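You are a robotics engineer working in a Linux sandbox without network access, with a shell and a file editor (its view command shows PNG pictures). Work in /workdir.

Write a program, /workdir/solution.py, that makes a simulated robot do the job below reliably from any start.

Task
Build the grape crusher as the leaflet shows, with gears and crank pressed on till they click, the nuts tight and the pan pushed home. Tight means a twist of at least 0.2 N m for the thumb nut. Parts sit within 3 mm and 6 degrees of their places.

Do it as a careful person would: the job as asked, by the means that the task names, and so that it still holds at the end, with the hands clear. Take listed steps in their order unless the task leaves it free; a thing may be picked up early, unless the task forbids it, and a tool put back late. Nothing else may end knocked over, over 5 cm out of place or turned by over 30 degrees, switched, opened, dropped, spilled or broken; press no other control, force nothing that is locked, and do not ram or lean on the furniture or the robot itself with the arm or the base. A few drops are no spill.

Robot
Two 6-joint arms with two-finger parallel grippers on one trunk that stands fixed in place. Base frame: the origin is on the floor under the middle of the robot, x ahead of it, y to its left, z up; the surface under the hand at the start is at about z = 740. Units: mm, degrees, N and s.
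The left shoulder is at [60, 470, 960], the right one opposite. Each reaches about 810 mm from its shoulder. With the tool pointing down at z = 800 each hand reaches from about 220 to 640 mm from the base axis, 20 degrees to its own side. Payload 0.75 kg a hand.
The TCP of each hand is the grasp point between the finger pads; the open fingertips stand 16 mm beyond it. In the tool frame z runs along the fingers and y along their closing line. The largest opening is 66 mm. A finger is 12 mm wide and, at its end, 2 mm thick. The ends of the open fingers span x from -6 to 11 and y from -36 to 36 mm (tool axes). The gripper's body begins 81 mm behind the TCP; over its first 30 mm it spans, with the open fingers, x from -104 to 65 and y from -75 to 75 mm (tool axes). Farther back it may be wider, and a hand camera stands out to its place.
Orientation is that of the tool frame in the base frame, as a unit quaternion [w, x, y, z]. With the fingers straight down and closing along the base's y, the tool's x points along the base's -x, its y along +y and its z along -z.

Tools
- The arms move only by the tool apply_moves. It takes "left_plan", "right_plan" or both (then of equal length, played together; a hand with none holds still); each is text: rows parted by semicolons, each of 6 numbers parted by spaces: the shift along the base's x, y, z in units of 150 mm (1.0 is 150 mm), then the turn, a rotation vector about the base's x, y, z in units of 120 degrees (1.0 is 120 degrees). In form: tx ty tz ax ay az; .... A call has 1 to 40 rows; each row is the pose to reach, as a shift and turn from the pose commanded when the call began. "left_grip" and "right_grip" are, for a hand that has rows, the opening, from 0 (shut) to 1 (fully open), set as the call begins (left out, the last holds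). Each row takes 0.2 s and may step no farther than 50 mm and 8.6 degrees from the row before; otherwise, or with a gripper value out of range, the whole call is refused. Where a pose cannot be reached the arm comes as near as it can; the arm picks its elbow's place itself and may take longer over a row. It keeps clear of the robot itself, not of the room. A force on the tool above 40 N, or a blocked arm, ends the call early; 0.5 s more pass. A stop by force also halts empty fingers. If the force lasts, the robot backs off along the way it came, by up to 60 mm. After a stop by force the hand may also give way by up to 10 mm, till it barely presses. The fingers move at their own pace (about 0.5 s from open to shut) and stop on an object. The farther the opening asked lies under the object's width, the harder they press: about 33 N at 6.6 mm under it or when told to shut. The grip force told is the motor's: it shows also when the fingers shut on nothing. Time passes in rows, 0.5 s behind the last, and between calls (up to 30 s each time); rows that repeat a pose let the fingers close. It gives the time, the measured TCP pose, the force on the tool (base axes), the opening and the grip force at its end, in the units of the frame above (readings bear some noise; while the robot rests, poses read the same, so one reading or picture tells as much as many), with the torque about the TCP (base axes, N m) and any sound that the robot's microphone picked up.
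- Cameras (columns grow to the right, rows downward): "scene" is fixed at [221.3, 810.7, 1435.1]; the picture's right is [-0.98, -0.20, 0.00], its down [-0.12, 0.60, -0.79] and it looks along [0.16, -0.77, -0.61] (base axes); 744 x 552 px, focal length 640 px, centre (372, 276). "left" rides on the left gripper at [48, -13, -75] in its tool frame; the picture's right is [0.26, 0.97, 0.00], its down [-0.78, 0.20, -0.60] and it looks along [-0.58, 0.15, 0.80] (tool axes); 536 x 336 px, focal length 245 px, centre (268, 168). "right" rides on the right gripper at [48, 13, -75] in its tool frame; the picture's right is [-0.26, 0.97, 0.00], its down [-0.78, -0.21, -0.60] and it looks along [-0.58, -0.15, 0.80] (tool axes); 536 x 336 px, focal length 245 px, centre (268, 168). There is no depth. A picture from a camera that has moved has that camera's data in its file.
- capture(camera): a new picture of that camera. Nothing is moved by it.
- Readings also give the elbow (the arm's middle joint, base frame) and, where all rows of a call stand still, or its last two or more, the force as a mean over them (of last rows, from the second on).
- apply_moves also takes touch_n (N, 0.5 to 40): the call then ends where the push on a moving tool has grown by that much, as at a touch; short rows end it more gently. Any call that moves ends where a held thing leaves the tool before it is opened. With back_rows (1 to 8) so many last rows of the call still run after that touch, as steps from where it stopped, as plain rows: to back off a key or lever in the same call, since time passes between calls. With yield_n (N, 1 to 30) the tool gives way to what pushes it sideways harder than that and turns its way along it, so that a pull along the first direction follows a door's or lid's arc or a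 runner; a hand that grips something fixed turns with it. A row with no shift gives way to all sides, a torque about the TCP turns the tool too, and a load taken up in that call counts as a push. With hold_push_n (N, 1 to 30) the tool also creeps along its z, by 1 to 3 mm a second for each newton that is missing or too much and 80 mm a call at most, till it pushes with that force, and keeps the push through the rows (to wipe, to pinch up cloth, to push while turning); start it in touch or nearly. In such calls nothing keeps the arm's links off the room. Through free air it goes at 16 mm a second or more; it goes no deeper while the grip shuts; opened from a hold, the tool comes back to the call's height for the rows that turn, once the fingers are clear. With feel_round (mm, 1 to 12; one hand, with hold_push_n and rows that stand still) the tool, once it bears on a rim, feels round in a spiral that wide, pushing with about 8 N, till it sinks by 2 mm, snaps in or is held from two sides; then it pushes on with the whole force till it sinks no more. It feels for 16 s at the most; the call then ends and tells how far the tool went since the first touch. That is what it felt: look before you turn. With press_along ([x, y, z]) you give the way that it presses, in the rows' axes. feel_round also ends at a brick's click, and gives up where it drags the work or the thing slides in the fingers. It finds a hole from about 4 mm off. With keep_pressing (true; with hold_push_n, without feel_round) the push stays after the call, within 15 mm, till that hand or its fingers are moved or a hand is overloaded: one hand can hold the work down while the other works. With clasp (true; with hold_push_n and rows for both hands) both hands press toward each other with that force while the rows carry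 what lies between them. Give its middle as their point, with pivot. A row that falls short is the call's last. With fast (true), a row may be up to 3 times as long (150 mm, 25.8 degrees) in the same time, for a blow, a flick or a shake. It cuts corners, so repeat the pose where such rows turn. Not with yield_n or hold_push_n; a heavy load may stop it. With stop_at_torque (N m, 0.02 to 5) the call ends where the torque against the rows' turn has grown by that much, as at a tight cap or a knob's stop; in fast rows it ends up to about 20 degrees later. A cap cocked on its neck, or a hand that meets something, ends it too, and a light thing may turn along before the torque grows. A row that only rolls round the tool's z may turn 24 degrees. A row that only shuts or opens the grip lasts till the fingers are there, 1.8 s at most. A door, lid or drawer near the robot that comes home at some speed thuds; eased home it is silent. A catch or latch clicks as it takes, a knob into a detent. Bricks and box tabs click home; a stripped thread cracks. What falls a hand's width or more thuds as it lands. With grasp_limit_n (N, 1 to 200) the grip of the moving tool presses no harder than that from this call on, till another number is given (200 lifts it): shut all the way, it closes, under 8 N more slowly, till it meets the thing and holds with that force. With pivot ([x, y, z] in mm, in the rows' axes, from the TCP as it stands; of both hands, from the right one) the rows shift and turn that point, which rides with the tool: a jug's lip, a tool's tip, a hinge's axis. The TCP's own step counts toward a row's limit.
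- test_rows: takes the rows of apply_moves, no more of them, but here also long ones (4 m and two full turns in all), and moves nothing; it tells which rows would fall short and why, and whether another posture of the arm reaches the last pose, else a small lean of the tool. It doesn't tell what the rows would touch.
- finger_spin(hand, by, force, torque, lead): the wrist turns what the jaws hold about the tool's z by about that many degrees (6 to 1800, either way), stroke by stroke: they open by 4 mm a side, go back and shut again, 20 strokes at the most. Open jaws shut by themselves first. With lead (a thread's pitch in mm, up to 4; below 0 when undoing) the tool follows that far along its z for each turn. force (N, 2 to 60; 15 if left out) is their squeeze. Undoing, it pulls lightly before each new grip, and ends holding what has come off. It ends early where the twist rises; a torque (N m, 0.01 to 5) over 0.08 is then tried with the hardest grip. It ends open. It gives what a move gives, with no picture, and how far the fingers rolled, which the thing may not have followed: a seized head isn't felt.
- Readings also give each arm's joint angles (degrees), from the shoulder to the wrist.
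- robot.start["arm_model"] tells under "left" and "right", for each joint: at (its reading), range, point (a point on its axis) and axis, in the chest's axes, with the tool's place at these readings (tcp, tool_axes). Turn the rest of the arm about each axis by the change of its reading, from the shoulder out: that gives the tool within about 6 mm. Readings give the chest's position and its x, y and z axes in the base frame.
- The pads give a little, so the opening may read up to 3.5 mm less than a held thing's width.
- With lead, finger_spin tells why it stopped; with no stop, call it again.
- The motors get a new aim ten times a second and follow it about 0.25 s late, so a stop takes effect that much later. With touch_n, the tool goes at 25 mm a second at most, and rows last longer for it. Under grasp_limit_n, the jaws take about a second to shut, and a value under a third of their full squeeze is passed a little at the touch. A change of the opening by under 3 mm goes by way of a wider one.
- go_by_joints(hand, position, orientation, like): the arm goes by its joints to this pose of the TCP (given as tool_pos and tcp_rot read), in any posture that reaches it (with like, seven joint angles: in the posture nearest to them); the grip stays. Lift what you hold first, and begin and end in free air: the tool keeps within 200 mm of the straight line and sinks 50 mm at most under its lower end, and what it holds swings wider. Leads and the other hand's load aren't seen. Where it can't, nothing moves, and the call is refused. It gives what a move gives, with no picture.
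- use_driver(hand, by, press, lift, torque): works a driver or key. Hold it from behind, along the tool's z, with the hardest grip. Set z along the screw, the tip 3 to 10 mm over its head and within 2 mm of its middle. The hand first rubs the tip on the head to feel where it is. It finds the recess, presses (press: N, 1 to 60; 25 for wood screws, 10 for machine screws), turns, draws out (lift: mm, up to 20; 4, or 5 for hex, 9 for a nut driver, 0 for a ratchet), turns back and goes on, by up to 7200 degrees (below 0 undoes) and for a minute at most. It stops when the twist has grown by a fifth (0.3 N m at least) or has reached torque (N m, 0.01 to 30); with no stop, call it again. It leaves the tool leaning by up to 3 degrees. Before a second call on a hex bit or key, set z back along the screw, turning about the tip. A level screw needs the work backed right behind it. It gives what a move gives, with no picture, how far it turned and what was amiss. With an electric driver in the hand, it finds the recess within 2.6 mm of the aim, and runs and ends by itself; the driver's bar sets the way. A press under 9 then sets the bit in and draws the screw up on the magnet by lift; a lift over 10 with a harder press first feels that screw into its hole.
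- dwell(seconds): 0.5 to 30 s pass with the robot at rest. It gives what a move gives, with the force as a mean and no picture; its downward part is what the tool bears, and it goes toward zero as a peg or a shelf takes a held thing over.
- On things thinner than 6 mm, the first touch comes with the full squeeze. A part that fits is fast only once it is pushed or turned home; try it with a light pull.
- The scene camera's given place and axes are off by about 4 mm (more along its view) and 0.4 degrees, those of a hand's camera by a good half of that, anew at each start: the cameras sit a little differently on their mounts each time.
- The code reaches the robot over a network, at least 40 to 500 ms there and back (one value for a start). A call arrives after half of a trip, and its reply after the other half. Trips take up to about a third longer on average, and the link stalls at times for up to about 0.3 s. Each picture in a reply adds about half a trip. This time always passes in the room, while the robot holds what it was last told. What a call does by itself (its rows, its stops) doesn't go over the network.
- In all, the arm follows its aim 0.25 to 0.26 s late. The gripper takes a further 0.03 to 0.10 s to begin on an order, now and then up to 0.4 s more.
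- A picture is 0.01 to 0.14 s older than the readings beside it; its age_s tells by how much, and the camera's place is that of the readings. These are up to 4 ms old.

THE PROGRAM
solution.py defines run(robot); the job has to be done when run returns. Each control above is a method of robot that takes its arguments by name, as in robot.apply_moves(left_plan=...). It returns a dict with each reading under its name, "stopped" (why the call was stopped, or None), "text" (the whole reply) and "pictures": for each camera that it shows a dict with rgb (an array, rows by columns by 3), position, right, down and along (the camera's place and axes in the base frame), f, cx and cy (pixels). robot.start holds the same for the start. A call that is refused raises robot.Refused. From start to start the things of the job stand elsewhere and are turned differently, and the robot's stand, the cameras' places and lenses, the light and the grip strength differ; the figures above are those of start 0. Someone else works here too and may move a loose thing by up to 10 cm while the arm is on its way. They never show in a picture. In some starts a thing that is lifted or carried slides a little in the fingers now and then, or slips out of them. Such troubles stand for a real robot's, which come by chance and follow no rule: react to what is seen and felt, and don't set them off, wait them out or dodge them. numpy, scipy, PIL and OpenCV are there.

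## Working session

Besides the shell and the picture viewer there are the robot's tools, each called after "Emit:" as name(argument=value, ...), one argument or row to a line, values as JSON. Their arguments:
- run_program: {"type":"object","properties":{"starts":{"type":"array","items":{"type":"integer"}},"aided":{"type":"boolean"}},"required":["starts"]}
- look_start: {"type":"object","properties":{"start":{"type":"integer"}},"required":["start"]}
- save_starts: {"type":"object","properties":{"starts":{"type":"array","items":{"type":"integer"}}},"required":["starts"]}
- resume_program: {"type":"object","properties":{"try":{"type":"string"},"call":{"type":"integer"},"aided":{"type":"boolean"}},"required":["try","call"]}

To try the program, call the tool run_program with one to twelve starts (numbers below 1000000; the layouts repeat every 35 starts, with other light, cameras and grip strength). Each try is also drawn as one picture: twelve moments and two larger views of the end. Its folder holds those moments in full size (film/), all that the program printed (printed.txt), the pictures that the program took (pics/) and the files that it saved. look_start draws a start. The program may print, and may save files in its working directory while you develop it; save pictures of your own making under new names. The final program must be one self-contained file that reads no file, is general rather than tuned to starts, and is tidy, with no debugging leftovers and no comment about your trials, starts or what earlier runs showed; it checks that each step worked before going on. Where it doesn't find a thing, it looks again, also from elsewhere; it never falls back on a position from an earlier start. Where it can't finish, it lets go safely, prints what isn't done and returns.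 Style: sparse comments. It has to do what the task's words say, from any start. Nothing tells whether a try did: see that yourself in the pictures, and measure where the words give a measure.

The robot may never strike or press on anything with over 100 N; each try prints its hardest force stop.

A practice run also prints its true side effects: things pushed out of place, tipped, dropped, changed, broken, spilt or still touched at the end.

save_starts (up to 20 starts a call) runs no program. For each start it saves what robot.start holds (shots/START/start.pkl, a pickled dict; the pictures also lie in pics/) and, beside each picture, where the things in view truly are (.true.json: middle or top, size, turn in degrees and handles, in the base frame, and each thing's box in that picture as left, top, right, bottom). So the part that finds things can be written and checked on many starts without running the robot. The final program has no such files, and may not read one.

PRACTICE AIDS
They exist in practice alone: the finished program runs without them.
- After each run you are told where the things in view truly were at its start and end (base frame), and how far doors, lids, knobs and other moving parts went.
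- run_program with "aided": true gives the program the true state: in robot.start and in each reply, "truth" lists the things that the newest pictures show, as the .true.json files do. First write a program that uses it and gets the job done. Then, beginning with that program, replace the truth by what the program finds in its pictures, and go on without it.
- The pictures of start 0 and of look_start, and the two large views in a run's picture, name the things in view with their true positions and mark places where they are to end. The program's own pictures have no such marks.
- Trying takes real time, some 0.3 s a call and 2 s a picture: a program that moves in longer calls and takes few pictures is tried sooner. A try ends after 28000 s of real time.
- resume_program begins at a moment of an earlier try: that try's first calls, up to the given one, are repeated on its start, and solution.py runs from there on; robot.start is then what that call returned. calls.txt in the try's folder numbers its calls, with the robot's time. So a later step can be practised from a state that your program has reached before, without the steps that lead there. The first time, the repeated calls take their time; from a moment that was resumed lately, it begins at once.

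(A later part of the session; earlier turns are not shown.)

```bash
cd /workdir; cat src/f_arm.py src/j_plan.py
```

```text
# ---------------------------------------------------------------- moving an arm

class Link:
    """The robot's controls and its latest readings."""

    def __init__(self, robot):
        self.robot, self.last, self.arms, self.clicks = robot, robot.start, {}, 0

    def call(self, name, **options):
        reply = getattr(self.robot, name)(**options)
        self.clicks += sum('click' in line or 'snap' in line for line in reply['text'].splitlines() if line.startswith('heard'))
        if 'left_tool_pos' in reply:
            self.last = reply
            for arm in self.arms.values():
                arm.read()
        return reply


class Arm:
    """One arm. Each joint rests within a band of friction round its command; the bands are learnt as it moves."""

    def __init__(self, link, h, cal):
        self.link, self.h, self.cal = link, h, cal
        self.held, self.inside, self.bound, self.worn = None, None, None, False
        self.read()
        self.aim, self.opening = self.q.copy(), 66.0
        self.lags = np.c_[np.zeros(6), [0, 1.8, 0.9, 0.2, 0.3, 0], np.ones(6)]
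        self.vague = np.tile(np.diag([0.15, 0.4, 0.15]) ** 2, (6, 1, 1))
        self.dice = np.random.default_rng(0)

    def read(self):
        r, h = self.link.last, self.h
        w, x, y, z = r[h + '_tcp_rot']
        T = pose(Rotation.from_quat([x, y, z, w]).as_matrix(), r[h + '_tool_pos'])
        q = np.delete(np.array(r[h + '_joint angles'], float), 2)
        weight = np.repeat([1 / 0.04, 1 / 0.12], 3)
        J = jacobian(h, q) * weight[:, None]
        self.q = q + np.linalg.solve(J.T @ J + np.eye(6) / 0.08 ** 2, J.T @ (gap(T, fk(h, q)) * weight))
        self.force, self.torque = np.array(r[h + '_force']), np.array(r[h + '_wrist_torque'])
        self.width = r[h + '_gripper_width']

    @property
    def T(self):
        return self.cal.tool(self.h, self.q)

    def joints(self, T):
        return self.cal.joints(self.h, T)

    def terms(self, q, way):
        lever = leverage(self.h, q)
        band = [0.35, 0.1, 0.15, 0.13, 0.13, 0.2] + np.abs(lever) * [0, 1, 0.4, 0, 0, 0]
        return np.c_[np.ones(6), lever, -band * way]

    def band(self, q):
        """The middle and the half width of the band, as reading minus command."""
        parts = self.terms(q, -1) * self.lags
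        return parts[:, 0] + parts[:, 1], np.maximum(parts[:, 2], 0.02)

    def unsure(self, by):
        self.vague[:, 0, 0] = np.minimum(self.vague[:, 0, 0] + np.square(by), np.maximum(self.vague[:, 0, 0], max(np.max(by), 0.2) ** 2))

    def set_posture(self, q):
        """Goes to these joint commands, whatever the command is now; or a little higher, if that is refused."""
        for up in (0, 15, 40, 90):
            T = within_reach(self.h, shifted(fk(self.h, q), up * Z)) if up else fk(self.h, q)
            x, y, z, w = Rotation.from_matrix(T[:3, :3]).as_quat().tolist()
            try:
                self.link.call('go_by_joints', hand=self.h, position=T[:3, 3].tolist(), orientation=[w, x, y, z], like=np.insert(q, 2, 0).tolist())
            except self.link.robot.Refused:
                continue
            self.aim = ik(self.h, T) if up else q.copy()
            return
        self.aim = self.q.copy()

    def send(self, aims, grip=None, free=True, **options):
        """Plays joint commands as rows; returns why it stopped early, or None."""
        before = self.q
        if grip is not None:
            options[self.h + '_grip'], self.opening = float(np.clip(grip / 66, 0, 1)), grip
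        rest = list(aims)
        while rest:
            start = fk(self.h, self.aim)
            rows = np.array(list(itertools.takewhile(lambda d: norm(d[:3]) < 160, (gap(fk(self.h, q), start) for q in rest[:40]))))
            options[self.h + '_plan'] = '; '.join(' '.join('%.6f' % v for v in np.r_[d[3:] / 150, d[:3] / 120]) for d in rows)
            reply = self.link.call('apply_moves', **options)
            self.aim, rest = rest[len(rows) - 1].copy(), rest[len(rows):]
            self.unsure(0.04 + 0.001 * min(norm(rows[-1, 3:]), 100) + (norm(rows[-1, :3]) > 1e-4) * np.array([0.05, 0.08, 0.15, 0.2, 0.2, 0.2]))
            if reply['stopped']:
                self.aim = self.q.copy()
                self.unsure(0.8)
                return reply['stopped']
            if 'out of reach' in reply['text']:
                self.set_posture(self.q)
                return 'out of reach'
        if free:
            self.learn(before, aims)
        return None

    def learn(self, before, aims):
        """Corrects the bands by where the joints came to rest."""
        middle, half = self.band(self.q)
        q, way, last = before, np.zeros(6), aims[-1]
        for aim in aims:
            new = np.clip(q, aim + middle - half, aim + middle + half)
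            dragged = np.abs(new - q) > 0.01
            q, way, last = new, np.where(dragged, np.sign(new - q), way), np.where(dragged, aim, last)
        went = self.q - before
        moving = np.abs(went) > 0.11
        way = np.where((way == 0) & moving, np.sign(went), way)
        for j, f in enumerate(self.terms(self.q, way)):
            surprise = self.q[j] - last[j] - f @ self.lags[j]
            if way[j] and (moving[j] or surprise * way[j] < 0):
                gain = self.vague[j] @ f / (f @ self.vague[j] @ f + 0.1 ** 2)
                self.lags[j] += gain * surprise
                self.vague[j] -= np.outer(gain, f @ self.vague[j])

    def rows(self, marks, step):
        """Cuts a path through joint commands into rows of at most step mm."""
        out, last = [], self.aim
        for q in marks:
            size = np.abs(q - last).max()
            probe = [fk(self.h, last + (q - last) * t) for t in np.linspace(0, 1, 2 + int(size / 15))]
            gaps = np.array([gap(a, b) for a, b in zip(probe[1:], probe)]) * (len(probe) - 1)
            turn, shift = np.linalg.norm(gaps.reshape(-1, 2, 3), axis=2).max(0)
            n = max(1, math.ceil(max(shift / step, turn / 8, size / 14)))
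            out += [last + (q - last) * (i + 1) / n for i in range(n)]
            last = q
        return out

    def follow(self, path, step=45.0, force=0 * Z, first=(), **options):
        """Moves the joints through the path, each command leading its joint across the band and by a force to push with."""
        last, marks = self.q, list(first)
        for n, q in enumerate(path):
            way, size = np.clip((q - last) / 0.05, -1, 1), np.abs(q - last).max()
            shares = ([0.4 / size] if n == 0 and size > 1 else []) + [1 - d / size for d in (2.5, 0.6) if n == len(path) - 1 and size > 2 * d]
            for share in shares + [1]:
                via = last + (q - last) * share
                middle, half = self.band(via)
                marks.append(via - middle + half * way + self.lead(via, force))
            last = q
        return self.send(self.rows(marks, step), **options)

    def line(self, T, pace=10.0, start=None):
        """The joints along the straight way to T."""
        start = self.T if start is None else start
        d = gap(T, start)
        n = max(1, math.ceil(max(norm(d[3:]) / pace, norm(d[:3]) / (pace / 2))))
        path = [self.joints(moved(start, d * i / n)) for i in range(n + 1)]
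        if np.abs(np.diff(path, axis=0)).max() > 60:
            raise Trouble('the wrist would have to flip')
        return path[1:]

    def shift(self, to, point=(0, 0, 0), along=Z, pace=3.0, start=None, **options):
        """Brings a point of the tool straight to a place by rows without a turn, which the arm follows best.

        Each row is the one that misses least over draws of the bands; a miss along one way counts less."""
        q = self.q if start is None else start
        first = self.cal.tool(self.h, q)
        origin, command, aim, aims = put(first, point), fk(self.h, self.aim), self.aim, []
        draws = self.lags + np.einsum('jab,njb->nja', np.linalg.cholesky(self.vague), self.dice.normal(size=(16, 6, 3)))
        low, high = ((self.terms(q, way) * draws).sum(2) for way in (1, -1))
        low, high, Q = np.minimum(low, q - aim + 0.03), np.maximum(high, q - aim - 0.03), np.tile(q, (16, 1))
        W = np.diag([0.3] * 3 + [1.0] * 3)
        W[3:, 3:] -= 0.65 * np.outer(along, along)
        n = max(1, math.ceil(norm(to - origin) / pace))
        for i in range(n):
            T, J, K = self.cal.tool(self.h, q), jacobian(self.h, q), np.linalg.inv(jacobian(self.h, aim))[:, 3:]
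            J[3:] += np.cross(J[:3].T, T[:3, :3] @ point).T * math.pi / 180
            need = np.r_[gap(first, T)[:3], origin + (to - origin) * (i + 1) / n - put(T, point)]
            best = need[3:]
            for size in (9, 4, 1.5, 0.6, 0.2):
                U = best + self.dice.normal(size=(300, 3)) * size * (np.arange(300) > 0)[:, None]
                A = (aim + U @ K.T)[:, None]
                miss = ((np.clip(Q, A + low, A + high) - q) @ J.T - need) @ W
                best = U[((miss ** 2).sum(2).mean(1) + 0.0005 * ((U - need[3:]) ** 2).sum(1)).argmin()]
            m = max(1, math.ceil(norm(best) / (pace + 2)))
            aims += [ik(self.h, shifted(command, best * (k + 1) / m)) for k in range(m)]
            command, aim = shifted(command, best), aims[-1]
            if not np.isfinite(aim).all():
                raise Trouble('a pose is out of reach')
            Q = np.clip(Q, aim + low, aim + high)
            q = Q.mean(0)
        self.meant = q
        return self.send(aims, **options)

    def settle(self, T, point, within, along, tries, askew=1.3):
        """Corrects in small steps till a point of the tool is where the pose T has it, less exactly along one way."""
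        for n in range(tries):
            miss, turned = put(T, point) - put(self.T, point), n == 0 and norm(gap(T, self.T)[:3]) > askew
            if norm(miss - 0.7 * along * (miss @ along)) < within and not turned:
                return
            if self.follow([self.joints(T)]) if turned else self.shift(put(T, point), point, along):
                return

    def slide(self, T, point, way, within=0.7, reach=8.0):
        """Moves along a way to a pose, most gently at first, till the tool is there or is held up; returns what is left."""
        def left():
            return (put(T, point) - put(self.T, point)) @ way

        start = left()
        for _ in range(2):
            if left() > max(start - 4, within):
                self.shift(put(T, point) - way * max(start - 6, 0), point, way, free=False)
        if left() > start - 4:
            return left()
        before = np.inf
        while within < left() < before - 1.2:
            before = left()
            if self.follow(self.line(shifted(T, way * min(reach - before, 2.5))), 10, free=False):
                break
        return left()

    def lead(self, q, force, point=TIP):
        """How far the commands must be ahead of the joints for a point of the tool to push with a force."""
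        T, axes, points = chain(self.h, q)
        return np.cross(axes, put(T, point) - points) @ force / 1000 / STIFFNESS

    def push(self, force, point, way, rest=3, **options):
        """Leans with a force on what a point of the tool touches, ready to follow it along a way."""
        middle, half = self.band(self.q)
        rate = np.linalg.solve(jacobian(self.h, self.q), np.r_[0, 0, 0, way])
        aim = self.q - middle + half * np.clip(rate / 0.02, -1, 1) + self.lead(self.q, force, point)
        return self.send(self.rows([aim], 10) + [aim] * rest, free=False, **options)

    def relax(self, grip=None):
        return self.send(self.rows([self.q - self.band(self.q)[0]], 20), grip, free=False)

    def grip(self, width, rows=1, **options):
        return self.send([self.aim] * rows, grip=width, free=False, **options)


# ---------------------------------------------------------------- grasps, and plans that chain them

STAND_OFF = 42.0
LANDMARKS = lattice([-56, 50], [-90, -45, 0, 45, 90], [10, 60, 115])


def fan(point, closing, approach, leans, depth, width, cost=0.0):
    """Grasps that close along one line, leaning about it, with the fingertips this far beyond a point."""
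    grasps = []
    for lean, y in itertools.product(leans, (closing, -closing)):
        z = rot(closing, lean) @ approach
        R = np.array([np.cross(y, z), y, z]).T
        grasps.append((pose(R, point + z * depth - R @ TIP), width, cost))
    return grasps


def grasps_of(kind):
    o = np.zeros(3)
    if kind == 'block':
        high = sum((fan([x, 0, 5 * math.sin(math.radians(a)) - 0.8], Y, -Z, [a], 0, 27.8, c) for a in range(24, 61, 6) for x, c in ((-7, 1), (-3.5, 1.6))), [])
        shallow = fan(o, X, -Z, range(42, 67, 4), -2.5, 18, 3) + fan(o, Y, -Z, range(42, 67, 4), -2, 27.8, 4)
        return (fan(o, X, -Z, range(0, 181, 6), 4.5, 18) + fan(o, Y, -Z, range(0, 181, 10), 5, 27.8, 1.0)
                + high + shallow + fan(9.5 * Y, Z, X, range(0, 360, 15), 5, 16.6, 1.5))
    if kind == 'nut':
        return fan(2.5 * Z, Y, -Z, range(0, 181, 9), 4, 25.8)
    if kind == 'bar':
        spots = [(y * Y + 4.75 * Z, abs(y) / 50) for y in (0, 20, -20, 44, -44, 60, -60)]
        return sum((fan(p, X, -Z, range(0, 66, 6), 4.5, 14, c) + fan(p, X, Z, range(0, 61, 15), 2.3, 14, c)
                    + fan(p, Z, X, range(-60, 61, 15), 4, 8.5, c) for p, c in spots), fan([0, 21, -6.5], Y, Z, range(-60, 61, 10), 2, 19.3, 3))
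    if kind.endswith('roller'):
        return sum((fan(x * X, Y, -Z, range(-50, 21, 10), 5, 39.2, abs(x) / 20) for x in (0, -12)), [])
    if kind.endswith('gear'):
        ways = o, rot(X, 15) @ Y, rot(X, 15) @ -Z
        return [(G, w, c + 2 * (1 - G[0, 2])) for G, w, c in fan(*ways, range(-90, 1, 10), 3, 45.4) + fan(*ways, range(-80, -59, 5), 0, 45.4, 1)]
    if kind == 'crank':
        grasps = fan(o, Y, -Z, range(-80, 1, 10), 5, 21.2) + fan(o, Y, -Z, range(-60, 1, 20), 1.5, 21.2, 2)
        return [(pose(rot(X, a)) @ G, w, c + (a / 70) ** 2) for a in range(-48, 49, 12) for G, w, c in grasps]
    if kind == 'pan':
        walls = (fan([-48.8, y, z], X, -Z, range(-50, 51, 10), 7, 2) for y, z in ((-24, 12), (0, 16.5), (24, 12)))
        return sum(walls, fan(-62 * X, Y, -Z, range(-70, -9, 10), 4, 16, 3.5))
    return (fan([0, 41, 36], unit([0, 46.1, -8.9]), -unit([0, 8.9, 46.1]), range(-60, 61, 10), 7, 1.7)
            + fan([44.1, 0, 36], unit([46.1, 0, -6.2]), -unit([6.2, 0, 46.1]), range(-60, 61, 10), 7, 1.7))


def spins(kind):
    """The turns that leave a part as it is."""
    axis, step = {'nut': (Z, 15), 'pan': (Z, 360), 'crank': (Z, 360), 'short roller': (X, 6), 'long roller': (X, 6),
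                  'yellow gear': (X, 30), 'red gear': (X, 30)}.get(kind, (Z, 180))
    return np.array([pose(rot(axis, a)) for a in range(0, 360, step)])


def usable(kind, G, width):
    """Whether a grasp leaves the rest of the hand clear of the part."""
    finger, body = HANDS['left']
    shape = SHAPES[kind]
    return apart(body, G, shape, np.eye(4), 9) > 8 and min(apart(finger, G @ L, shape, np.eye(4), 2) for L in jaws(width + 6)) > 1.5


class Station:
    """A pose at which a part may be taken or left; way leads out of it. A twisted grasp turns the part as it shuts."""

    def __init__(self, T, way, cost=0.0, role='table', twist=(0, 0, 0)):
        self.T, self.way, self.cost, self.role, self.twist = T, np.asarray(way, float), cost, role, np.asarray(twist, float)

    def tools(self, grasps, spins):
        T = self.T @ spins @ grasps[:, None]
        if self.twist.any():
            tips = T[..., :3, :3] @ TIP + T[..., :3, 3]
            T[..., :3, :3] = rmat(self.twist) @ T[..., :3, :3]
            T[..., :3, 3] = tips - T[..., :3, :3] @ TIP
        return T


class Grasp:
    """The tool's pose at a station, and the pose of the part between its shut fingers."""

    def __init__(self, arm, T, width, station, part):
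        self.arm, self.T, self.width, self.station, self.part = arm, T, width, station, part
        self.spare = 5 if station.role == 'goal' else 7 + 0.25 * norm(station.twist)


class Planner(Seeker):
    """Finds how to take a part and get it to a goal, setting it down or handing it over on the way if need be."""

    grasp_lists = {}

    def free_spots(self, thing, avoid=()):
        """Level places with room round them for a part, well spread."""
        size = max(thing.shape.radius * 0.75, 30)
        P = lattice(np.arange(-200, 160, 20), np.arange(-560, 500, 20), [0]) + self.frame.T[:3, 3]
        rims = np.array([self.ground(P + d) for d in ring(2, 0, min(thing.shape.radius, 62) + 6, 12)])
        P[:, 2] = rims[0] + 12
        others = [(t.shape, t.T) for t in self.things if t is not thing and t.state != 'held' and not t.kind.endswith('board')]
        posts = [(np.vstack(t.shape.solids[1:]), t.T) for t in self.things if t.kind.endswith('board')]
        room = np.min([shape.depth(put(inv(T), P)) for shape, T in others + list(avoid)], 0)
        for V, T in posts:
            room = np.minimum(room, np.linalg.norm(put(T, V)[:, None, :2] - P[:, :2], axis=2).min(0))
        reach = np.min([np.linalg.norm(P - shoulder(h), axis=1) for h in SIDE], 0)
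        room = np.minimum(room, P[:, 1] - self.wall - 70)
        keep = (np.ptp(rims, axis=0) == 0) & (room > size + 8) & (reach < 680) & (reach > 370) & (P[:, 0] - self.frame.T[0, 3] > EDGE + 25 + size)
        P, score, spots = P[keep], np.minimum(room[keep], size + 40) - 0.06 * np.linalg.norm(P[keep] - self.frame.T[:3, 3] + 130 * X, axis=1), []
        while len(P) and len(spots) < 14:
            spots.append(P[score.argmax()])
            far = np.linalg.norm(P - spots[-1], axis=1) > 55
            P, score = P[far], score[far]
        return spots

    def stopovers(self, thing, avoid=()):
        sides = enumerate(SIDES_UP[thing.kind][:{'block': 4, 'nut': 3}.get(thing.kind, 1)])
        stations = [Station(self.laid(thing.shape, rot(Z, a) @ onto(up, Z), p), 25 * Z, 1.5 * (n > 0) + norm(p - thing.T[:3, 3]) / 400)
                    for (n, (up, period)), p in itertools.product(sides, self.free_spots(thing, avoid)) for a in range(0, period, 30 if n else 15)]
        if thing.kind == 'bar':
            stations += [Station(pose(rot(Z, a) @ rot(X, b) @ rot(Y, c), [400, 0, 1010]), 0 * Z, 1.5, 'air')
                         for a in range(0, 180, 30) for b in (-40, 0, 40, 90) for c in range(0, 360, 30)]
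        return stations

    def reach_costs(self, h, T, way):
        """A quick price for tool poses, from the arm's posture and the table alone."""
        cost = np.full(T.shape[:-2], np.inf)
        body = HANDS[h][1]
        ok = (T[..., 2, 2] < 0.3) & (T[..., 2, :3] @ body.V[::3].T + T[..., 2, 3:] > TABLE + 8).all(-1)
        T = T[ok]
        back, out = T.copy(), T.copy()
        back[:, :3, 3] -= T[:, :3, 2] * STAND_OFF
        out[:, :3, 3] += way
        q = [self.cal.roughly(h, U) for U in (T, back, out)]
        swing = np.maximum(np.abs(q[1] - q[0]).max(1), np.abs(q[2] - q[0]).max(1))
        lean = 0.8 * (1 + T[:, 2, 2]) + 4 * np.minimum(T[:, 2, 0], 0) ** 2
        lean += 2 * np.maximum(1 - (q[0][:, 4] - 10) / 30, 0) ** 2 + self.distaste(h, T)
        cost[ok] = np.nan_to_num(strain(q[0]) + 0.5 * np.maximum(strain(q[1]), strain(q[2])) + (swing / 30) ** 4 + lean, nan=np.inf, posinf=np.inf)
        return cost

    def blindness(self, h, T):
        """A price for tool poses whose camera sees little of the frame."""
        C = T @ self.cal.mount(h)
        Q = (put(self.frame.T, LANDMARKS) - C[..., None, :3, 3]) @ C[..., :3, :3]
        seen = (np.abs(Q[..., 0]) < Q[..., 2]) & (Q[..., 1] > -0.62 * Q[..., 2]) & (Q[..., 1] < 0.25 * Q[..., 2])
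        return 3 * np.maximum(1 - seen.sum(-1) / 4, 0) ** 2

    def crowding(self, thing, grasp, others, least):
        """The price of how little room a grasp leaves at a station."""
        h, T, way, wide = grasp.arm.h, grasp.T, grasp.station.way, grasp.width + grasp.spare
        room, price = self.room(h, T, wide, others), 0
        if room > least and grasp.station.twist.any():
            room = min(room, self.room(h, T, wide + 4, [(thing.shape, thing.T)]) + 1)
            price = 4 * (apart_all(thing.shape, shifted(grasp.part, 3 * Z), others, 6) < -1)
        if room > least:
            near = min(self.room(h, shifted(T, -T[:3, 2] * d), wide, others) for d in (12, 26, STAND_OFF))
            room = min(room, near, *(self.room(h, shifted(T, way * share), grasp.width, others) for share in (0.5, 1)))
        if room > least and grasp.station.role == 'table':
            room = min(room, self.gap_to(thing.shape, shifted(grasp.part, 6 * Z), others, 6) * 2 - 3)
        return price + 1.5 * (1 - room / 8) ** 2 + 1.5 * max(2.2 - room, 0) if room > least else np.inf

    def starts(self, thing, twisted):
        """Where a part is, and the twists that a grasp may have against it."""
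        twists = [0 * Z]
        if twisted and thing.state == 'loose' and not thing.anchor and thing.kind in ('block', 'bar', 'nut'):
            leans = [thing.T[:3, 1] * a for a in (0, -10, 10, -20, 20)] if thing.kind == 'bar' else [0 * Z]
            twists = [rvec(rot(Z, a) @ rmat(lean)) for a in (0, -12, 12, -24, 24, -33, 33, -41, 41, -48, 48) for lean in leans]
        return [Station(thing.T, thing.way, (norm(t) / 12) ** 2, 'start', t) for t in twists]

    def plan(self, thing, goals, stopovers=(), twisted=False):
        """The cheapest chain of grasps from where a part is to a goal, as (take, leave) pairs, and its price."""
        kind, arms = thing.kind, list(self.arms.values())
        if kind not in self.grasp_lists:
            self.grasp_lists[kind] = [g for g in grasps_of(kind) if usable(kind, *g[:2])]
        classes = [(arm, *g) for arm in arms for g in self.grasp_lists[kind]]
        holder = next((a for a in arms if a.held is thing), None)
        if holder:
            classes.append((holder, inv(holder.hold), holder.span, 0.0))
        starts = self.starts(thing, twisted)
        stations, S = starts + list(goals) + list(stopovers), spins(kind)
        G, widths, hands = np.array([c[1] for c in classes]), np.array([c[2] for c in classes]), np.array([c[0].h for c in classes])
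        table = np.empty((len(stations), len(classes), len(S)), np.float32)
        for (m, station), h in itertools.product(enumerate(stations), SIDE):
            T = station.tools(G[hands == h], S)
            table[m, hands == h] = self.reach_costs(h, T, station.way) + station.cost / 2
            table[m, hands == h] += 30 * (norm(station.twist) > 30) * (widths[hands == h, None] > 19)
            if station.role == 'goal':
                table[m, hands == h] += self.blindness(h, at(*station.way) @ T)
        table += np.array([c[3] for c in classes])[:, None] / 2
        if holder:
            table[0], table[0, -1] = np.inf, 0
            table[1:1 + len(goals), -1] += 10 * holder.worn
        air = np.array([s.role == 'air' for s in stations])
        others, checked = self.around(thing), {(0, len(classes) - 1, 0)} if holder else set()
        costs, other_hand = table.min(2), hands[:, None] != np.array(list(SIDE))
        for _ in range(4000):
            chain, price = cheapest(costs, len(starts), len(starts) + len(goals), air, other_hand, len(classes) - 1 if holder else None)
            if not chain:
                break
            steps, sound = [], True
            for m, k in chain:
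                n = int(table[m, k].argmin())
                T = stations[m].tools(G[k:k + 1], S[n:n + 1])[0, 0]
                steps.append(Grasp(classes[k][0], T, classes[k][2], stations[m], T @ inv(G[k])))
                if sound and (m, k, n) not in checked:
                    checked.add((m, k, n))
                    extra = self.crowding(thing, steps[-1], others, -1 if holder and k == len(classes) - 1 else 0.7)
                    table[m, k, n] += extra
                    costs[m, k], sound = table[m, k].min(), extra < 0.25
            for i in range(1, len(steps) - 1, 2):
                give, take = steps[i:i + 2]
                if sound and give.station.role == 'air' and not self.can_pass(give, take):
                    costs[chain[i + 1]], sound = np.inf, False
            if sound:
                return list(zip(steps[::2], steps[1::2])), price
        return None, np.inf

    def best_plan(self, thing, goals, avoid=()):
        legs, price = self.plan(thing, goals)
        if price > 5:
            legs, price = self.plan(thing, goals, (), True)
        if price > 7.5:
            legs, price = self.plan(thing, goals, self.stopovers(thing, avoid), True)
        return legs, price

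    def can_pass(self, give, take):
        giver = self.hand_parts(give.arm.h, give.T, give.width + 12)
        return (norm(give.T[:3, 3] - take.T[:3, 3]) > 38 and angle(give.T[:3, 2], take.T[:3, 2]) > 70
                and min(self.room(take.arm.h, shifted(take.T, -take.T[:3, 2] * d), take.width + 14, giver, 14) for d in (0, STAND_OFF)) > 12)


def cheapest(costs, starts, first, air, other_hand, held):
    """The best chain of (station, grasp), by up to four grasps. The stations are starts, goals and, from first on, stopovers.

    In the air a part can only pass from one hand to the other."""
    values, moves = [costs[starts:first].min(0)], []
    for _ in range(3 if len(costs) > first else 0):
        onward = costs[first:] + values[-1]
        if held is not None:
            onward[:, held] = np.inf
        by_hand = np.stack([np.where(air[first:, None] & ~other_hand[:, j], np.inf, onward) for j in (0, 1)])
        then, rest = by_hand.argmin(2), by_hand.min(2)
        mine = other_hand[:, 0].astype(int)
        total = costs[first:] + rest[mine].T + 3.0
        via = total.argmin(0)
        moves.append((first + via, then[mine, via]))
        values.append(total.min(0))
    totals = costs[:starts].min(0) + np.array(values)
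    legs, k = np.unravel_index(totals.argmin(), totals.shape)
    price, chain = float(totals[legs, k]), [(costs[:starts, k].argmin(), k)]
    if not np.isfinite(price):
        return None, price
    for via, then in moves[:legs][::-1]:
        chain += [(via[k], k), (via[k], then[k])]
        k = then[k]
    return chain + [(starts + costs[starts:first, k].argmin(), k)], price
```

```bash
cd /workdir; cat src/g_room.py src/h_find.py
```

```text
# ---------------------------------------------------------------- the work place

def hand_shapes(h):
    blade = FINGER.solids[0].copy()
    blade[:4] = [(x, y, 16) for x in (9.5, -4) for y in (0, 2)]
    body = [box(-18, 18, -75, 75, -98, -73), box(-36, 26, -28, 28, -130, -79), box(-36, 36, -36, 36, -235, -125),
            prism([(-104, -88), (-62, -100), (-20, -115), (-20, -140), (-108, -122)], 1, -23, 23),
            put(nominal_mount(h), box(-9, 9, -9, 9, -19, -1))]
    return Shape([blade] + FINGER.solids[1:], 3), Shape(body, 7)


HANDS = {h: hand_shapes(h) for h in SIDE}
TRUNK = Shape([box(-300, 195, -610, 610, 740, 858)] + [cyl(2, shoulder(h) * [1, 1, 0], r, 840, z, 12) for h in SIDE for r, z in ((115, 860), (88, 1030))], 60)
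WALL, EDGE = -645.0, -250.0  # the room's wall and the table's near edge, from the frame
PARKED = np.array([-12, -42, 130, 0, 85, 0.0])
ON_BOARDS = {'short roller': ('roller board', at(0, 0, 36)), 'long roller': ('roller board', at(0, -70, 36)),
             'yellow gear': ('roller board', at(42.5, -136.1, 55.3)), 'red gear': ('roller board', at(42.5, -200.1, 55.3)),
             'crank': ('hopper board', at(12.6, 0, 80.5))}


class Thing:
    """Something on the table; its pose is kept relative to a fixture if it has an anchor."""

    def __init__(self, cal, kind, shape, local, anchor=None, state='fixed'):
        self.cal, self.kind, self.shape, self.local, self.anchor, self.state = cal, kind, shape, local, anchor, state
        self.way, self.sure, self.failures = 25 * Z, False, 0

    @property
    def T(self):
        return self.cal.fixture(self.anchor) @ self.local if self.anchor else self.local

    def put_at(self, T, anchor=None):
        self.anchor, self.local = anchor, inv(self.cal.fixture(anchor)) @ T if anchor else T


def leaning(azimuth, tilt, roll):
    """The tool's axes when it points down, tilted toward an azimuth."""
    return rot(rot(Z, azimuth) @ -Y, tilt) @ rot(Z, azimuth + roll) @ DOWN


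class Bench:
    """What stands where, and how the hands get about and look."""

    def __init__(self, robot):
        self.link, self.cal, self.things, self.wall = Link(robot), Calibration(), [], -600.0
        self.frame, self.views, self.models, self.wood = None, [], {}, {}
        self.lost_at, self.stocked, self.bumped, self.shunned = np.array([450, 0, TABLE]), False, False, []
        self.arms = self.link.arms = {h: Arm(self.link, h, self.cal) for h in SIDE}

    def add(self, kind, shape, local, anchor=None, state='fixed'):
        self.things.append(Thing(self.cal, kind, shape, local, anchor, state))
        return self.things[-1]

    def around(self, *skip):
        return [(t.shape, t.T) for t in self.things if t.state != 'held' and t not in skip]

    def ground(self, P):
        """The height of the table or the board under each point."""
        z = np.full(np.shape(P)[:-1], TABLE)
        for t in self.things:
            if t.kind.endswith('board'):
                Q = put(inv(t.T), P)[..., :2]
                z[((Q > t.shape.low[:2]) & (Q < t.shape.high[:2])).all(-1)] = TABLE + 10.5
        return z

    def gap_to(self, shape, T, others, enough, floor=TABLE):
        low = put(T, shape.V).min(0)
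        enough = min(enough, low[2] - floor, low[1] - self.wall)
        return apart_all(shape, T, others + [(TRUNK, np.eye(4))] * bool(low[0] < 240), enough)

    def room(self, h, T, width, others, enough=8.0):
        """The free space round a hand; its body needs more of it than its fingers."""
        finger, body = HANDS[h]
        enough = self.gap_to(body, T, others, enough + 4) - 4
        for L in jaws(width):
            enough = self.gap_to(finger, T @ L, others, enough, TABLE - 2)
        return enough

    def hand_parts(self, h, T, width):
        finger, body = HANDS[h]
        return [(body, T)] + [(finger, T @ L) for L in jaws(width)]

    def park(self, arm):
        arm.bound = None
        if np.abs(arm.q - PARKED).max() > 8:
            self.route(arm, PARKED)

    def travel(self, arm, goal, opening=None):
        """Parks the other arm, then goes to a pose."""
        self.park(self.other(arm))
        arm.bound = goal
        self.route(arm, arm.joints(goal), opening)

    def distaste(self, h, T):
        """A price for tool poses like those that have led to trouble."""
        price = np.zeros(T.shape[:-2])
        for U in (U for hand, U in self.shunned if hand == h):
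            turn = 3 - (T[..., :3, :3] * U[:3, :3]).sum((-2, -1))
            price += 3 * np.exp(-turn / 0.04) * (np.linalg.norm(T[..., :3, 3] - U[:3, 3], axis=-1) < 75)
        return price

    def other(self, arm):
        return next(a for a in self.arms.values() if a is not arm)

    def in_way_of(self, arm):
        """The other hand and what it holds."""
        mate = self.other(arm)
        return self.hand_parts(mate.h, mate.T, mate.width) + ([(mate.held.shape, mate.T @ mate.hold)] if mate.held else [])

    def route(self, arm, goal, opening=None):
        """Goes to joint angles by a way that is clear of everything known."""
        def room(q):
            T = self.cal.tool(arm.h, q)
            free = self.room(arm.h, T, max(arm.width, opening or 0), others, 41 if self.bumped else 16) if chain(arm.h, q)[2][2, 1] > self.wall + 50 else -99
            return T[:3, 3], self.gap_to(arm.held.shape, T @ arm.hold, others, free) if arm.held else free

        def lifts(q):
            T, found = self.cal.tool(arm.h, q), [[]]
            home, back = unit((shoulder(arm.h) - T[:3, 3]) * [1, 1, 0]), -T[:3, 2]
            for d in (60 * back, 50 * Z, 60 * Z + 50 * back, 120 * Z, 130 * Z + 50 * back, 210 * Z + 40 * back, 30 * Z - 45 * X, 90 * Z - 50 * X,
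                      100 * Z + 60 * home, 80 * Z + 70 * Y):
                via = self.cal.roughly(arm.h, shifted(T, d))
                if np.isfinite(strain(via)) and np.abs(via - q).max() < 70:
                    found.append([via])
            return found

        def clear(a, b, wanted, slope):
            key = id(a), id(b), wanted
            if key not in known:
                n = 2 + int(np.abs(b - a).max() / 2.5)
                rooms = (room(a + (b - a) * (k + 1) / n) for k in sorted(range(n), key=lambda k: (k + 1) % 4))
                known[key] = all(free >= min(wanted, *(r - 1.5 + slope * norm(p - end) for end, r in ends)) for p, free in rooms)
            return known[key]

        others, known = self.around() + self.in_way_of(arm), {}
        ends, (waist, *_, roll) = [room(arm.q), room(goal)], (arm.q + goal) / 2
        high, *inward = np.array([[w, -25, 95, 0, 80, r] for w, r in ((waist, roll), (30, arm.q[5]), (30, goal[5]))])
        routes = [[arm.q] + a + middle + b + [goal] for a, b, middle in itertools.product(lifts(arm.q), lifts(goal), ([], [high], inward))]
        routes.sort(key=lambda r: np.abs(np.diff(r, axis=0) * [1, 1, 1, 0.5, 0.5, 0.3]).max(1).sum() + 3 * len(r))
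        for wanted, slope, step in [(40, 0.4, 25)] * self.bumped + [(15, 0.2, 30 if arm.held else 45), (12, 0.06, 20), (7, 0.02, 15), (1, 0, 10)]:
            for marks in routes:
                legs = list(zip(marks, marks[1:]))
                if all(clear(a, b, wanted, slope) for a, b in legs[-1:] + legs[:-1]):
                    stop = arm.follow(marks[1:], step, grip=opening)
                    if stop:
                        self.bumped |= 'force' in stop or 'blocked' in stop
                        raise Trouble('the %s arm was stopped on its way: %s' % (arm.h, stop))
                    return
        raise Trouble('the %s arm finds no free way' % arm.h)

    # ------------------------------------------------------------ looking

    def view_of(self, arm, picture):
        view = View(picture)
        view.hand, view.q, view.T = arm.h, arm.q.copy(), self.cal.camera(arm.h, arm.q)
        view.set_fingers(arm.T, arm.width)
        return view

    def snap(self, arm, calibrate=True):
        view = self.view_of(arm, self.link.call('capture', camera=arm.h)['pictures'][arm.h])
        if calibrate and not arm.held:
            self.calibrate(view)
        return view

    def refresh(self, *views):
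        for view in views:
            view.place(self.cal.camera(view.hand, view.q))

    def calibrate(self, view, names=tuple(FIXTURES)):
        """Fits the fixtures that a view shows, and learns from them."""
        taken = False
        for thing in self.things:
            if thing.kind in names:
                self.refresh(view)
                T, doubt = self.cal.expect(view, thing.kind)
                others = self.around(thing)
                sight = Sight(view, thing.shape, T, others)
                if len(sight.i) > 40 and sight.lines(T)[3].sum() > 250:
                    slack = spread(0.12, 0.3) if thing.kind == 'frame' else spread(0.4, 1.5)
                    fit = locate(view, thing.shape, T, doubt, others, slack)
                    if not (fit.support > 0.6 and fit.strain < 30) and self.stocked and fit.size > 900:
                        wide = locate(view, thing.shape, T, doubt + spread([0, 0, 3], [15, 15, 0]), others, slack)
                        if wide.support > max(0.72, fit.support + 0.1 * (fit.strain < 30)) and wide.strain < 20:
                            self.cal.loosen(thing.kind, 15, 3)
                            fit = wide
                    if fit.support > 0.6 and fit.strain < 30:
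                        self.cal.add(view, thing.kind, fit)
                        taken = True
        self.refresh(view)
        return taken

    def viewpoints(self, h, point, distance):
        """Tool poses that show a point over the fingertips, with their joints and what they cost."""
        x, y, _ = point - shoulder(h)
        outward = math.degrees(math.atan2(y, x))
        R = [leaning(outward + a, tilt, roll) for tilt in (0, 18, 34, 50) for a in ((-70, -35, 0, 35, 70) if tilt else (0,))
             for roll in range(-135, 181, 45)]
        spot = self.cal.mount(h)[:3, 3] + unit([-0.29, -0.06 * SIDE[h], 1]) * distance
        T = np.array([pose(r, point - r @ spot) for r in R])
        q = self.cal.roughly(h, T)
        return T, q, strain(q) + self.distaste(h, T) + np.abs((q - self.arms[h].q) * [1, 1, 1, 0.6, 0.6, 0.5]).max(1) / 90

    def look_at(self, point, distance, arms=None, unlike=(), skip=(), slope=55, size=12):
        """Takes a picture of a point, from another side than the views that it shall be unlike."""
        others, options = self.around(*skip), []
        rim = point + np.array([[0, 0, 0], [1, 0, 0], [-1, 0, 0], [0, 1, 0], [0, -1, 0]]) * size
        for arm, farther in itertools.product(arms or self.arms.values(), range(4)):
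            for T, q, cost in zip(*self.viewpoints(arm.h, point, distance + 55 * farther)):
                if np.isfinite(cost):
                    eye = put(T, self.cal.mount(arm.h)[:3, 3])
                    cost += 1.5 * farther + ((angle(point - eye, -Z) - 90 + slope) / 25) ** 2
                    cost += sum(3 * max(1 - angle(point - eye, point - v.eye) / 40, 0) for v in unlike)
                    options.append((cost, arm, T, eye))
        best = None
        for cost, arm, T, eye in sorted(options, key=lambda o: o[0]):
            if best and cost > best[0]:
                break
            if self.room(arm.h, T, 66, self.around(), 20) > 14:
                cost += 6 * np.any([shape.hides(put(inv(U), eye), put(inv(U), rim)) for shape, U in others] or [[False]], 0).mean()
                if not best or cost < best[0]:
                    best = cost, arm, T
        if not best:
            raise Trouble('no hand can look at a place')
        _, arm, T = best
        self.travel(arm, T, None if arm.held else 66)
        return self.snap(arm)


# ---------------------------------------------------------------- finding things

CELLS = np.array([(x, y, TABLE + 12) for x in range(260, 780, 25) for y in range(-660, 530, 25) if math.hypot(x - 60, abs(y) - 470) < 750])
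GRID = np.stack(np.mgrid[240:860:3, -700:620:3], -1).astype(float)


def footprints(votes, half, yaws, rim, count):
    """The scores and poses of the rectangles on the grid that hold the most votes against a rim round them."""
    n = int((norm(half) + rim) / 3) + 1
    best, heading, found = np.full(votes.shape, -9.0), np.zeros(votes.shape), []
    for yaw in yaws:
        out = (np.abs(np.stack(np.mgrid[-n:n + 1, -n:n + 1] * 3.0, -1) @ rot(Z, yaw)[:2, :2]) - half).max(2)
        inside, outside = out < 0, (out > rim / 3) & (out < rim)
        score = cv2.filter2D(votes, -1, inside / inside.sum() - outside / max(outside.sum(), 1), borderType=cv2.BORDER_CONSTANT)
        best, heading = np.maximum(score, best), np.where(score > best, yaw, heading)
    for _ in range(count):
        k = np.unravel_index(best.argmax(), best.shape)
        found.append((best[k], pose(rot(Z, heading[k]), [*GRID[k], TABLE])))
        best[(np.abs((GRID - GRID[k]) @ found[-1][1][:2, :2]) < half + 7).all(2)] = -9
    return found


class Finder(Bench):
    """Finds the fixtures and the loose parts."""

    def begin(self):
        self.cal.reset()
        self.things, self.views = [], []
        for arm in self.arms.values():
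            self.models[arm.h] = self.snap(arm)
            fit_fingers(self.models[arm.h], self.cal, arm.width)
            arm.set_posture(arm.q)
        self.find_frame()
        self.find_leaflet()
        self.survey(self.views)
        self.find_boards()

    def find_frame(self):
        for h, y in (('left', -20), ('right', -80), ('left', 150), ('right', -250)):
            view = self.look_at(np.array([480, y, TABLE + 50]), 380, [self.arms[h]], slope=35)
            r, g, b = np.moveaxis(view.img, 2, 0)
            pixels = np.stack(np.meshgrid(np.arange(view.w), np.arange(view.h)), -1)
            green = (g > 1.15 * r + 3) & (g > 1.1 * b + 3) & view.free & (view.on_plane(pixels, TABLE + 50)[..., 0] < 700)
            n, labels, stats, middles = cv2.connectedComponentsWithStats(cv2.morphologyEx(green.astype(np.uint8), cv2.MORPH_CLOSE, disc(2)))
            if n < 2 or stats[1:, 4].max() < 2500:
                continue
            middle = view.on_plane(middles[1 + stats[1:, 4].argmax()], TABLE + 50)
            T = at(middle[0], middle[1], TABLE)
            for _ in range(4):
                T = shifted(T, middle - view.on_plane(pixels[view.cover([(FRAME, T)]) & view.free].mean(0), TABLE + 50))
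            self.cal.base['frame'] = T
            self.frame = self.add('frame', FRAME, np.eye(4), 'frame')
            if self.calibrate(view):
                break
            self.things.remove(self.frame)
        else:
            raise Trouble('the frame is not found')
        self.wall = self.frame.T[1, 3] + WALL
        self.leaflet = self.add('leaflet', LEAFLET, at(170, 0, 0), 'frame')
        self.views.append(view)
        for arm in sorted(self.arms.values(), key=lambda a: a.h != h):
            views = [view] if arm.h == h else []
            while len(views) < 3:
                views.append(self.look_at(put(self.frame.T, [0, 0, 80]), 360 - 55 * len(views), [arm], views, [self.frame]))
                self.views.append(views[-1])

    def survey(self, views):
        """Takes pictures till the whole table has been in sight."""
        need = np.ones(len(CELLS))
        for view in views:
            need[self.shown(view)] *= 0.3
        for arm in sorted(self.arms.values(), key=lambda a: -np.abs(a.q - PARKED).max()):
            mine = CELLS[:, 1] * SIDE[arm.h] < self.frame.T[1, 3] * SIDE[arm.h] + 40
            points = CELLS[mine][arm.dice.permutation(mine.sum())[:30]]
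            T, q = (np.concatenate(a) for a in zip(*(self.viewpoints(arm.h, p, 330)[:2] for p in points)))
            keep = np.isfinite(strain(q)) & (T[:, 2, 3] > TABLE + 190)
            T, q = T[keep], q[keep]
            model = self.models[arm.h]
            eyes = T @ self.cal.mount(arm.h)
            sees = np.array([self.shown(model, E, False) for E in eyes])
            for _ in range(9):
                effort = 1.5 + strain(q) + np.abs((q - arm.q) * [1, 1, 1, 0.6, 0.6, 0.5]).max(1) / 60
                top = [k for k in np.argsort(-(sees @ (need * mine)) / effort)[:30] if self.room(arm.h, T[k], 66, self.around(), 30) > 25]
                for k in top:
                    sees[k] = self.shown(model, eyes[k])
                k = max(top, key=lambda k: sees[k] @ (need * mine) / effort[k], default=None)
                if k is None or sees[k] @ (need * mine) < 6:
                    break
                self.travel(arm, T[k], None if arm.held else 66)
                views.append(self.snap(arm))
                need[self.shown(views[-1])] *= 0.1
                sees[k] = False
        return views

    def shown(self, view, eye=None, hiding=True):
        """Which cells of the table a view shows well, or would show from another place."""
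        eye = view.T if eye is None else eye
        Q = put(inv(eye), CELLS)
        far = np.linalg.norm(Q, axis=1)
        ok = view.clear(view.pixel(Q * [1.06, 1.1, 1])) & view.clear(view.pixel(Q)) & (Q[:, 2] > 50) & (Q[:, 2] < 390) & (eye[2, 3] - TABLE > 0.5 * far)
        for shape, T in self.around() if hiding else ():
            ok[ok] = ~shape.hides(put(inv(T), eye[:3, 3]), put(inv(T), CELLS[ok] + Z * 6))
        return ok

    def mosaic(self, views, z, hidden, paint):
        """The table from above at a height, from what paint makes of each view; it fades to zero where it was not seen."""
        total, colour = np.zeros(GRID.shape[:2]), 0
        for view in views:
            Q = put(inv(view.T), np.dstack([GRID, z + 0 * total]))
            uv, far = view.pixel(Q), np.linalg.norm(Q, axis=2)
            weight = view.clear(uv, view.free & ~view.cover(hidden, 2)) * (Q[..., 2] > 50) * ((view.eye[2] - TABLE) / far) ** 3 * (300 / far) ** 2
            colour += view.sample(uv, paint(view).astype(np.float32)) * weight
            total += weight
        return colour / (total + 0.02)

    @lru_cache(4)
    def tints(self, view):
        """Lightness, blueness and purpleness against the table's wood."""
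        if view.hand not in self.wood:
            seen = np.vstack([v.sample(v.project(CELLS[None, self.shown(v)]))[0] for v in self.views if v.hand == view.hand and self.shown(v).any()])
            r, g, b = seen.T
            seen = seen[(r > 1.2 * b) & (r > 1.08 * g) & (2.2 * b > g)]
            self.wood[view.hand] = np.median(seen[seen[:, 1] > np.percentile(seen[:, 1], 55)], 0)
        r, g, b = np.moveaxis(np.log((view.img + 6) / (self.wood[view.hand] + 6)), 2, 0)
        return g, b - r, r + b - 2 * g

    def find_leaflet(self):
        others, T, doubt = self.around(self.leaflet), self.frame.T @ at(198, 0, 0), spread([0.3, 0.3, 3], [20, 30, 2])
        views = sorted(self.views, key=lambda v: -Sight(v, LEAFLET, T, others).share)[:3]
        guesses = [locate(v, LEAFLET, T @ pose(rot(Z, a)), doubt, others).T for v in views for a in (-5, 0, 5)]
        fit = max((Fit(LEAFLET, views, U, doubt, (5, 4, 3, 2, 1.4, 1), others) for U in guesses), key=lambda f: f.support)
        if fit.support > 0.6:
            self.leaflet.put_at(fit.T, 'frame')

    def find_boards(self):
        def brown(view):
            _, blue, purple = self.tints(view)
            return np.clip((purple - 0.13) / 0.07, -1, 1) * (blue < 0.22) * (purple > -0.25)

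        votes = self.mosaic(self.views, TABLE + 10, self.around(), brown)
        for name, side in (('roller board', -1), ('hopper board', 1)):
            shape = FIXTURES[name]
            mine = (GRID[..., 1] - self.frame.T[1, 3]) * side > 0
            score, T = footprints(votes * mine, (shape.high - shape.mid)[:2], range(-16, 17), 0, 1)[0]
            if score < 0.3:
                raise Trouble('the %s is not found' % name)
            self.cal.base[name] = T @ at(*-shape.mid[:2], 0)
            self.add(name, shape, np.eye(4), name)
        for kind, (board, local) in ON_BOARDS.items():
            thing = self.add(kind, SHAPES[kind], local, board, 'loose')
            thing.way = 28 * Z if kind.endswith('roller') else 2 * Z - 26 * thing.T[:3, 0]
        for view in sorted(self.views, key=lambda v: -v.eye[2]):
            self.calibrate(view, ('roller board', 'hopper board'))
        self.refresh(*self.views)
```

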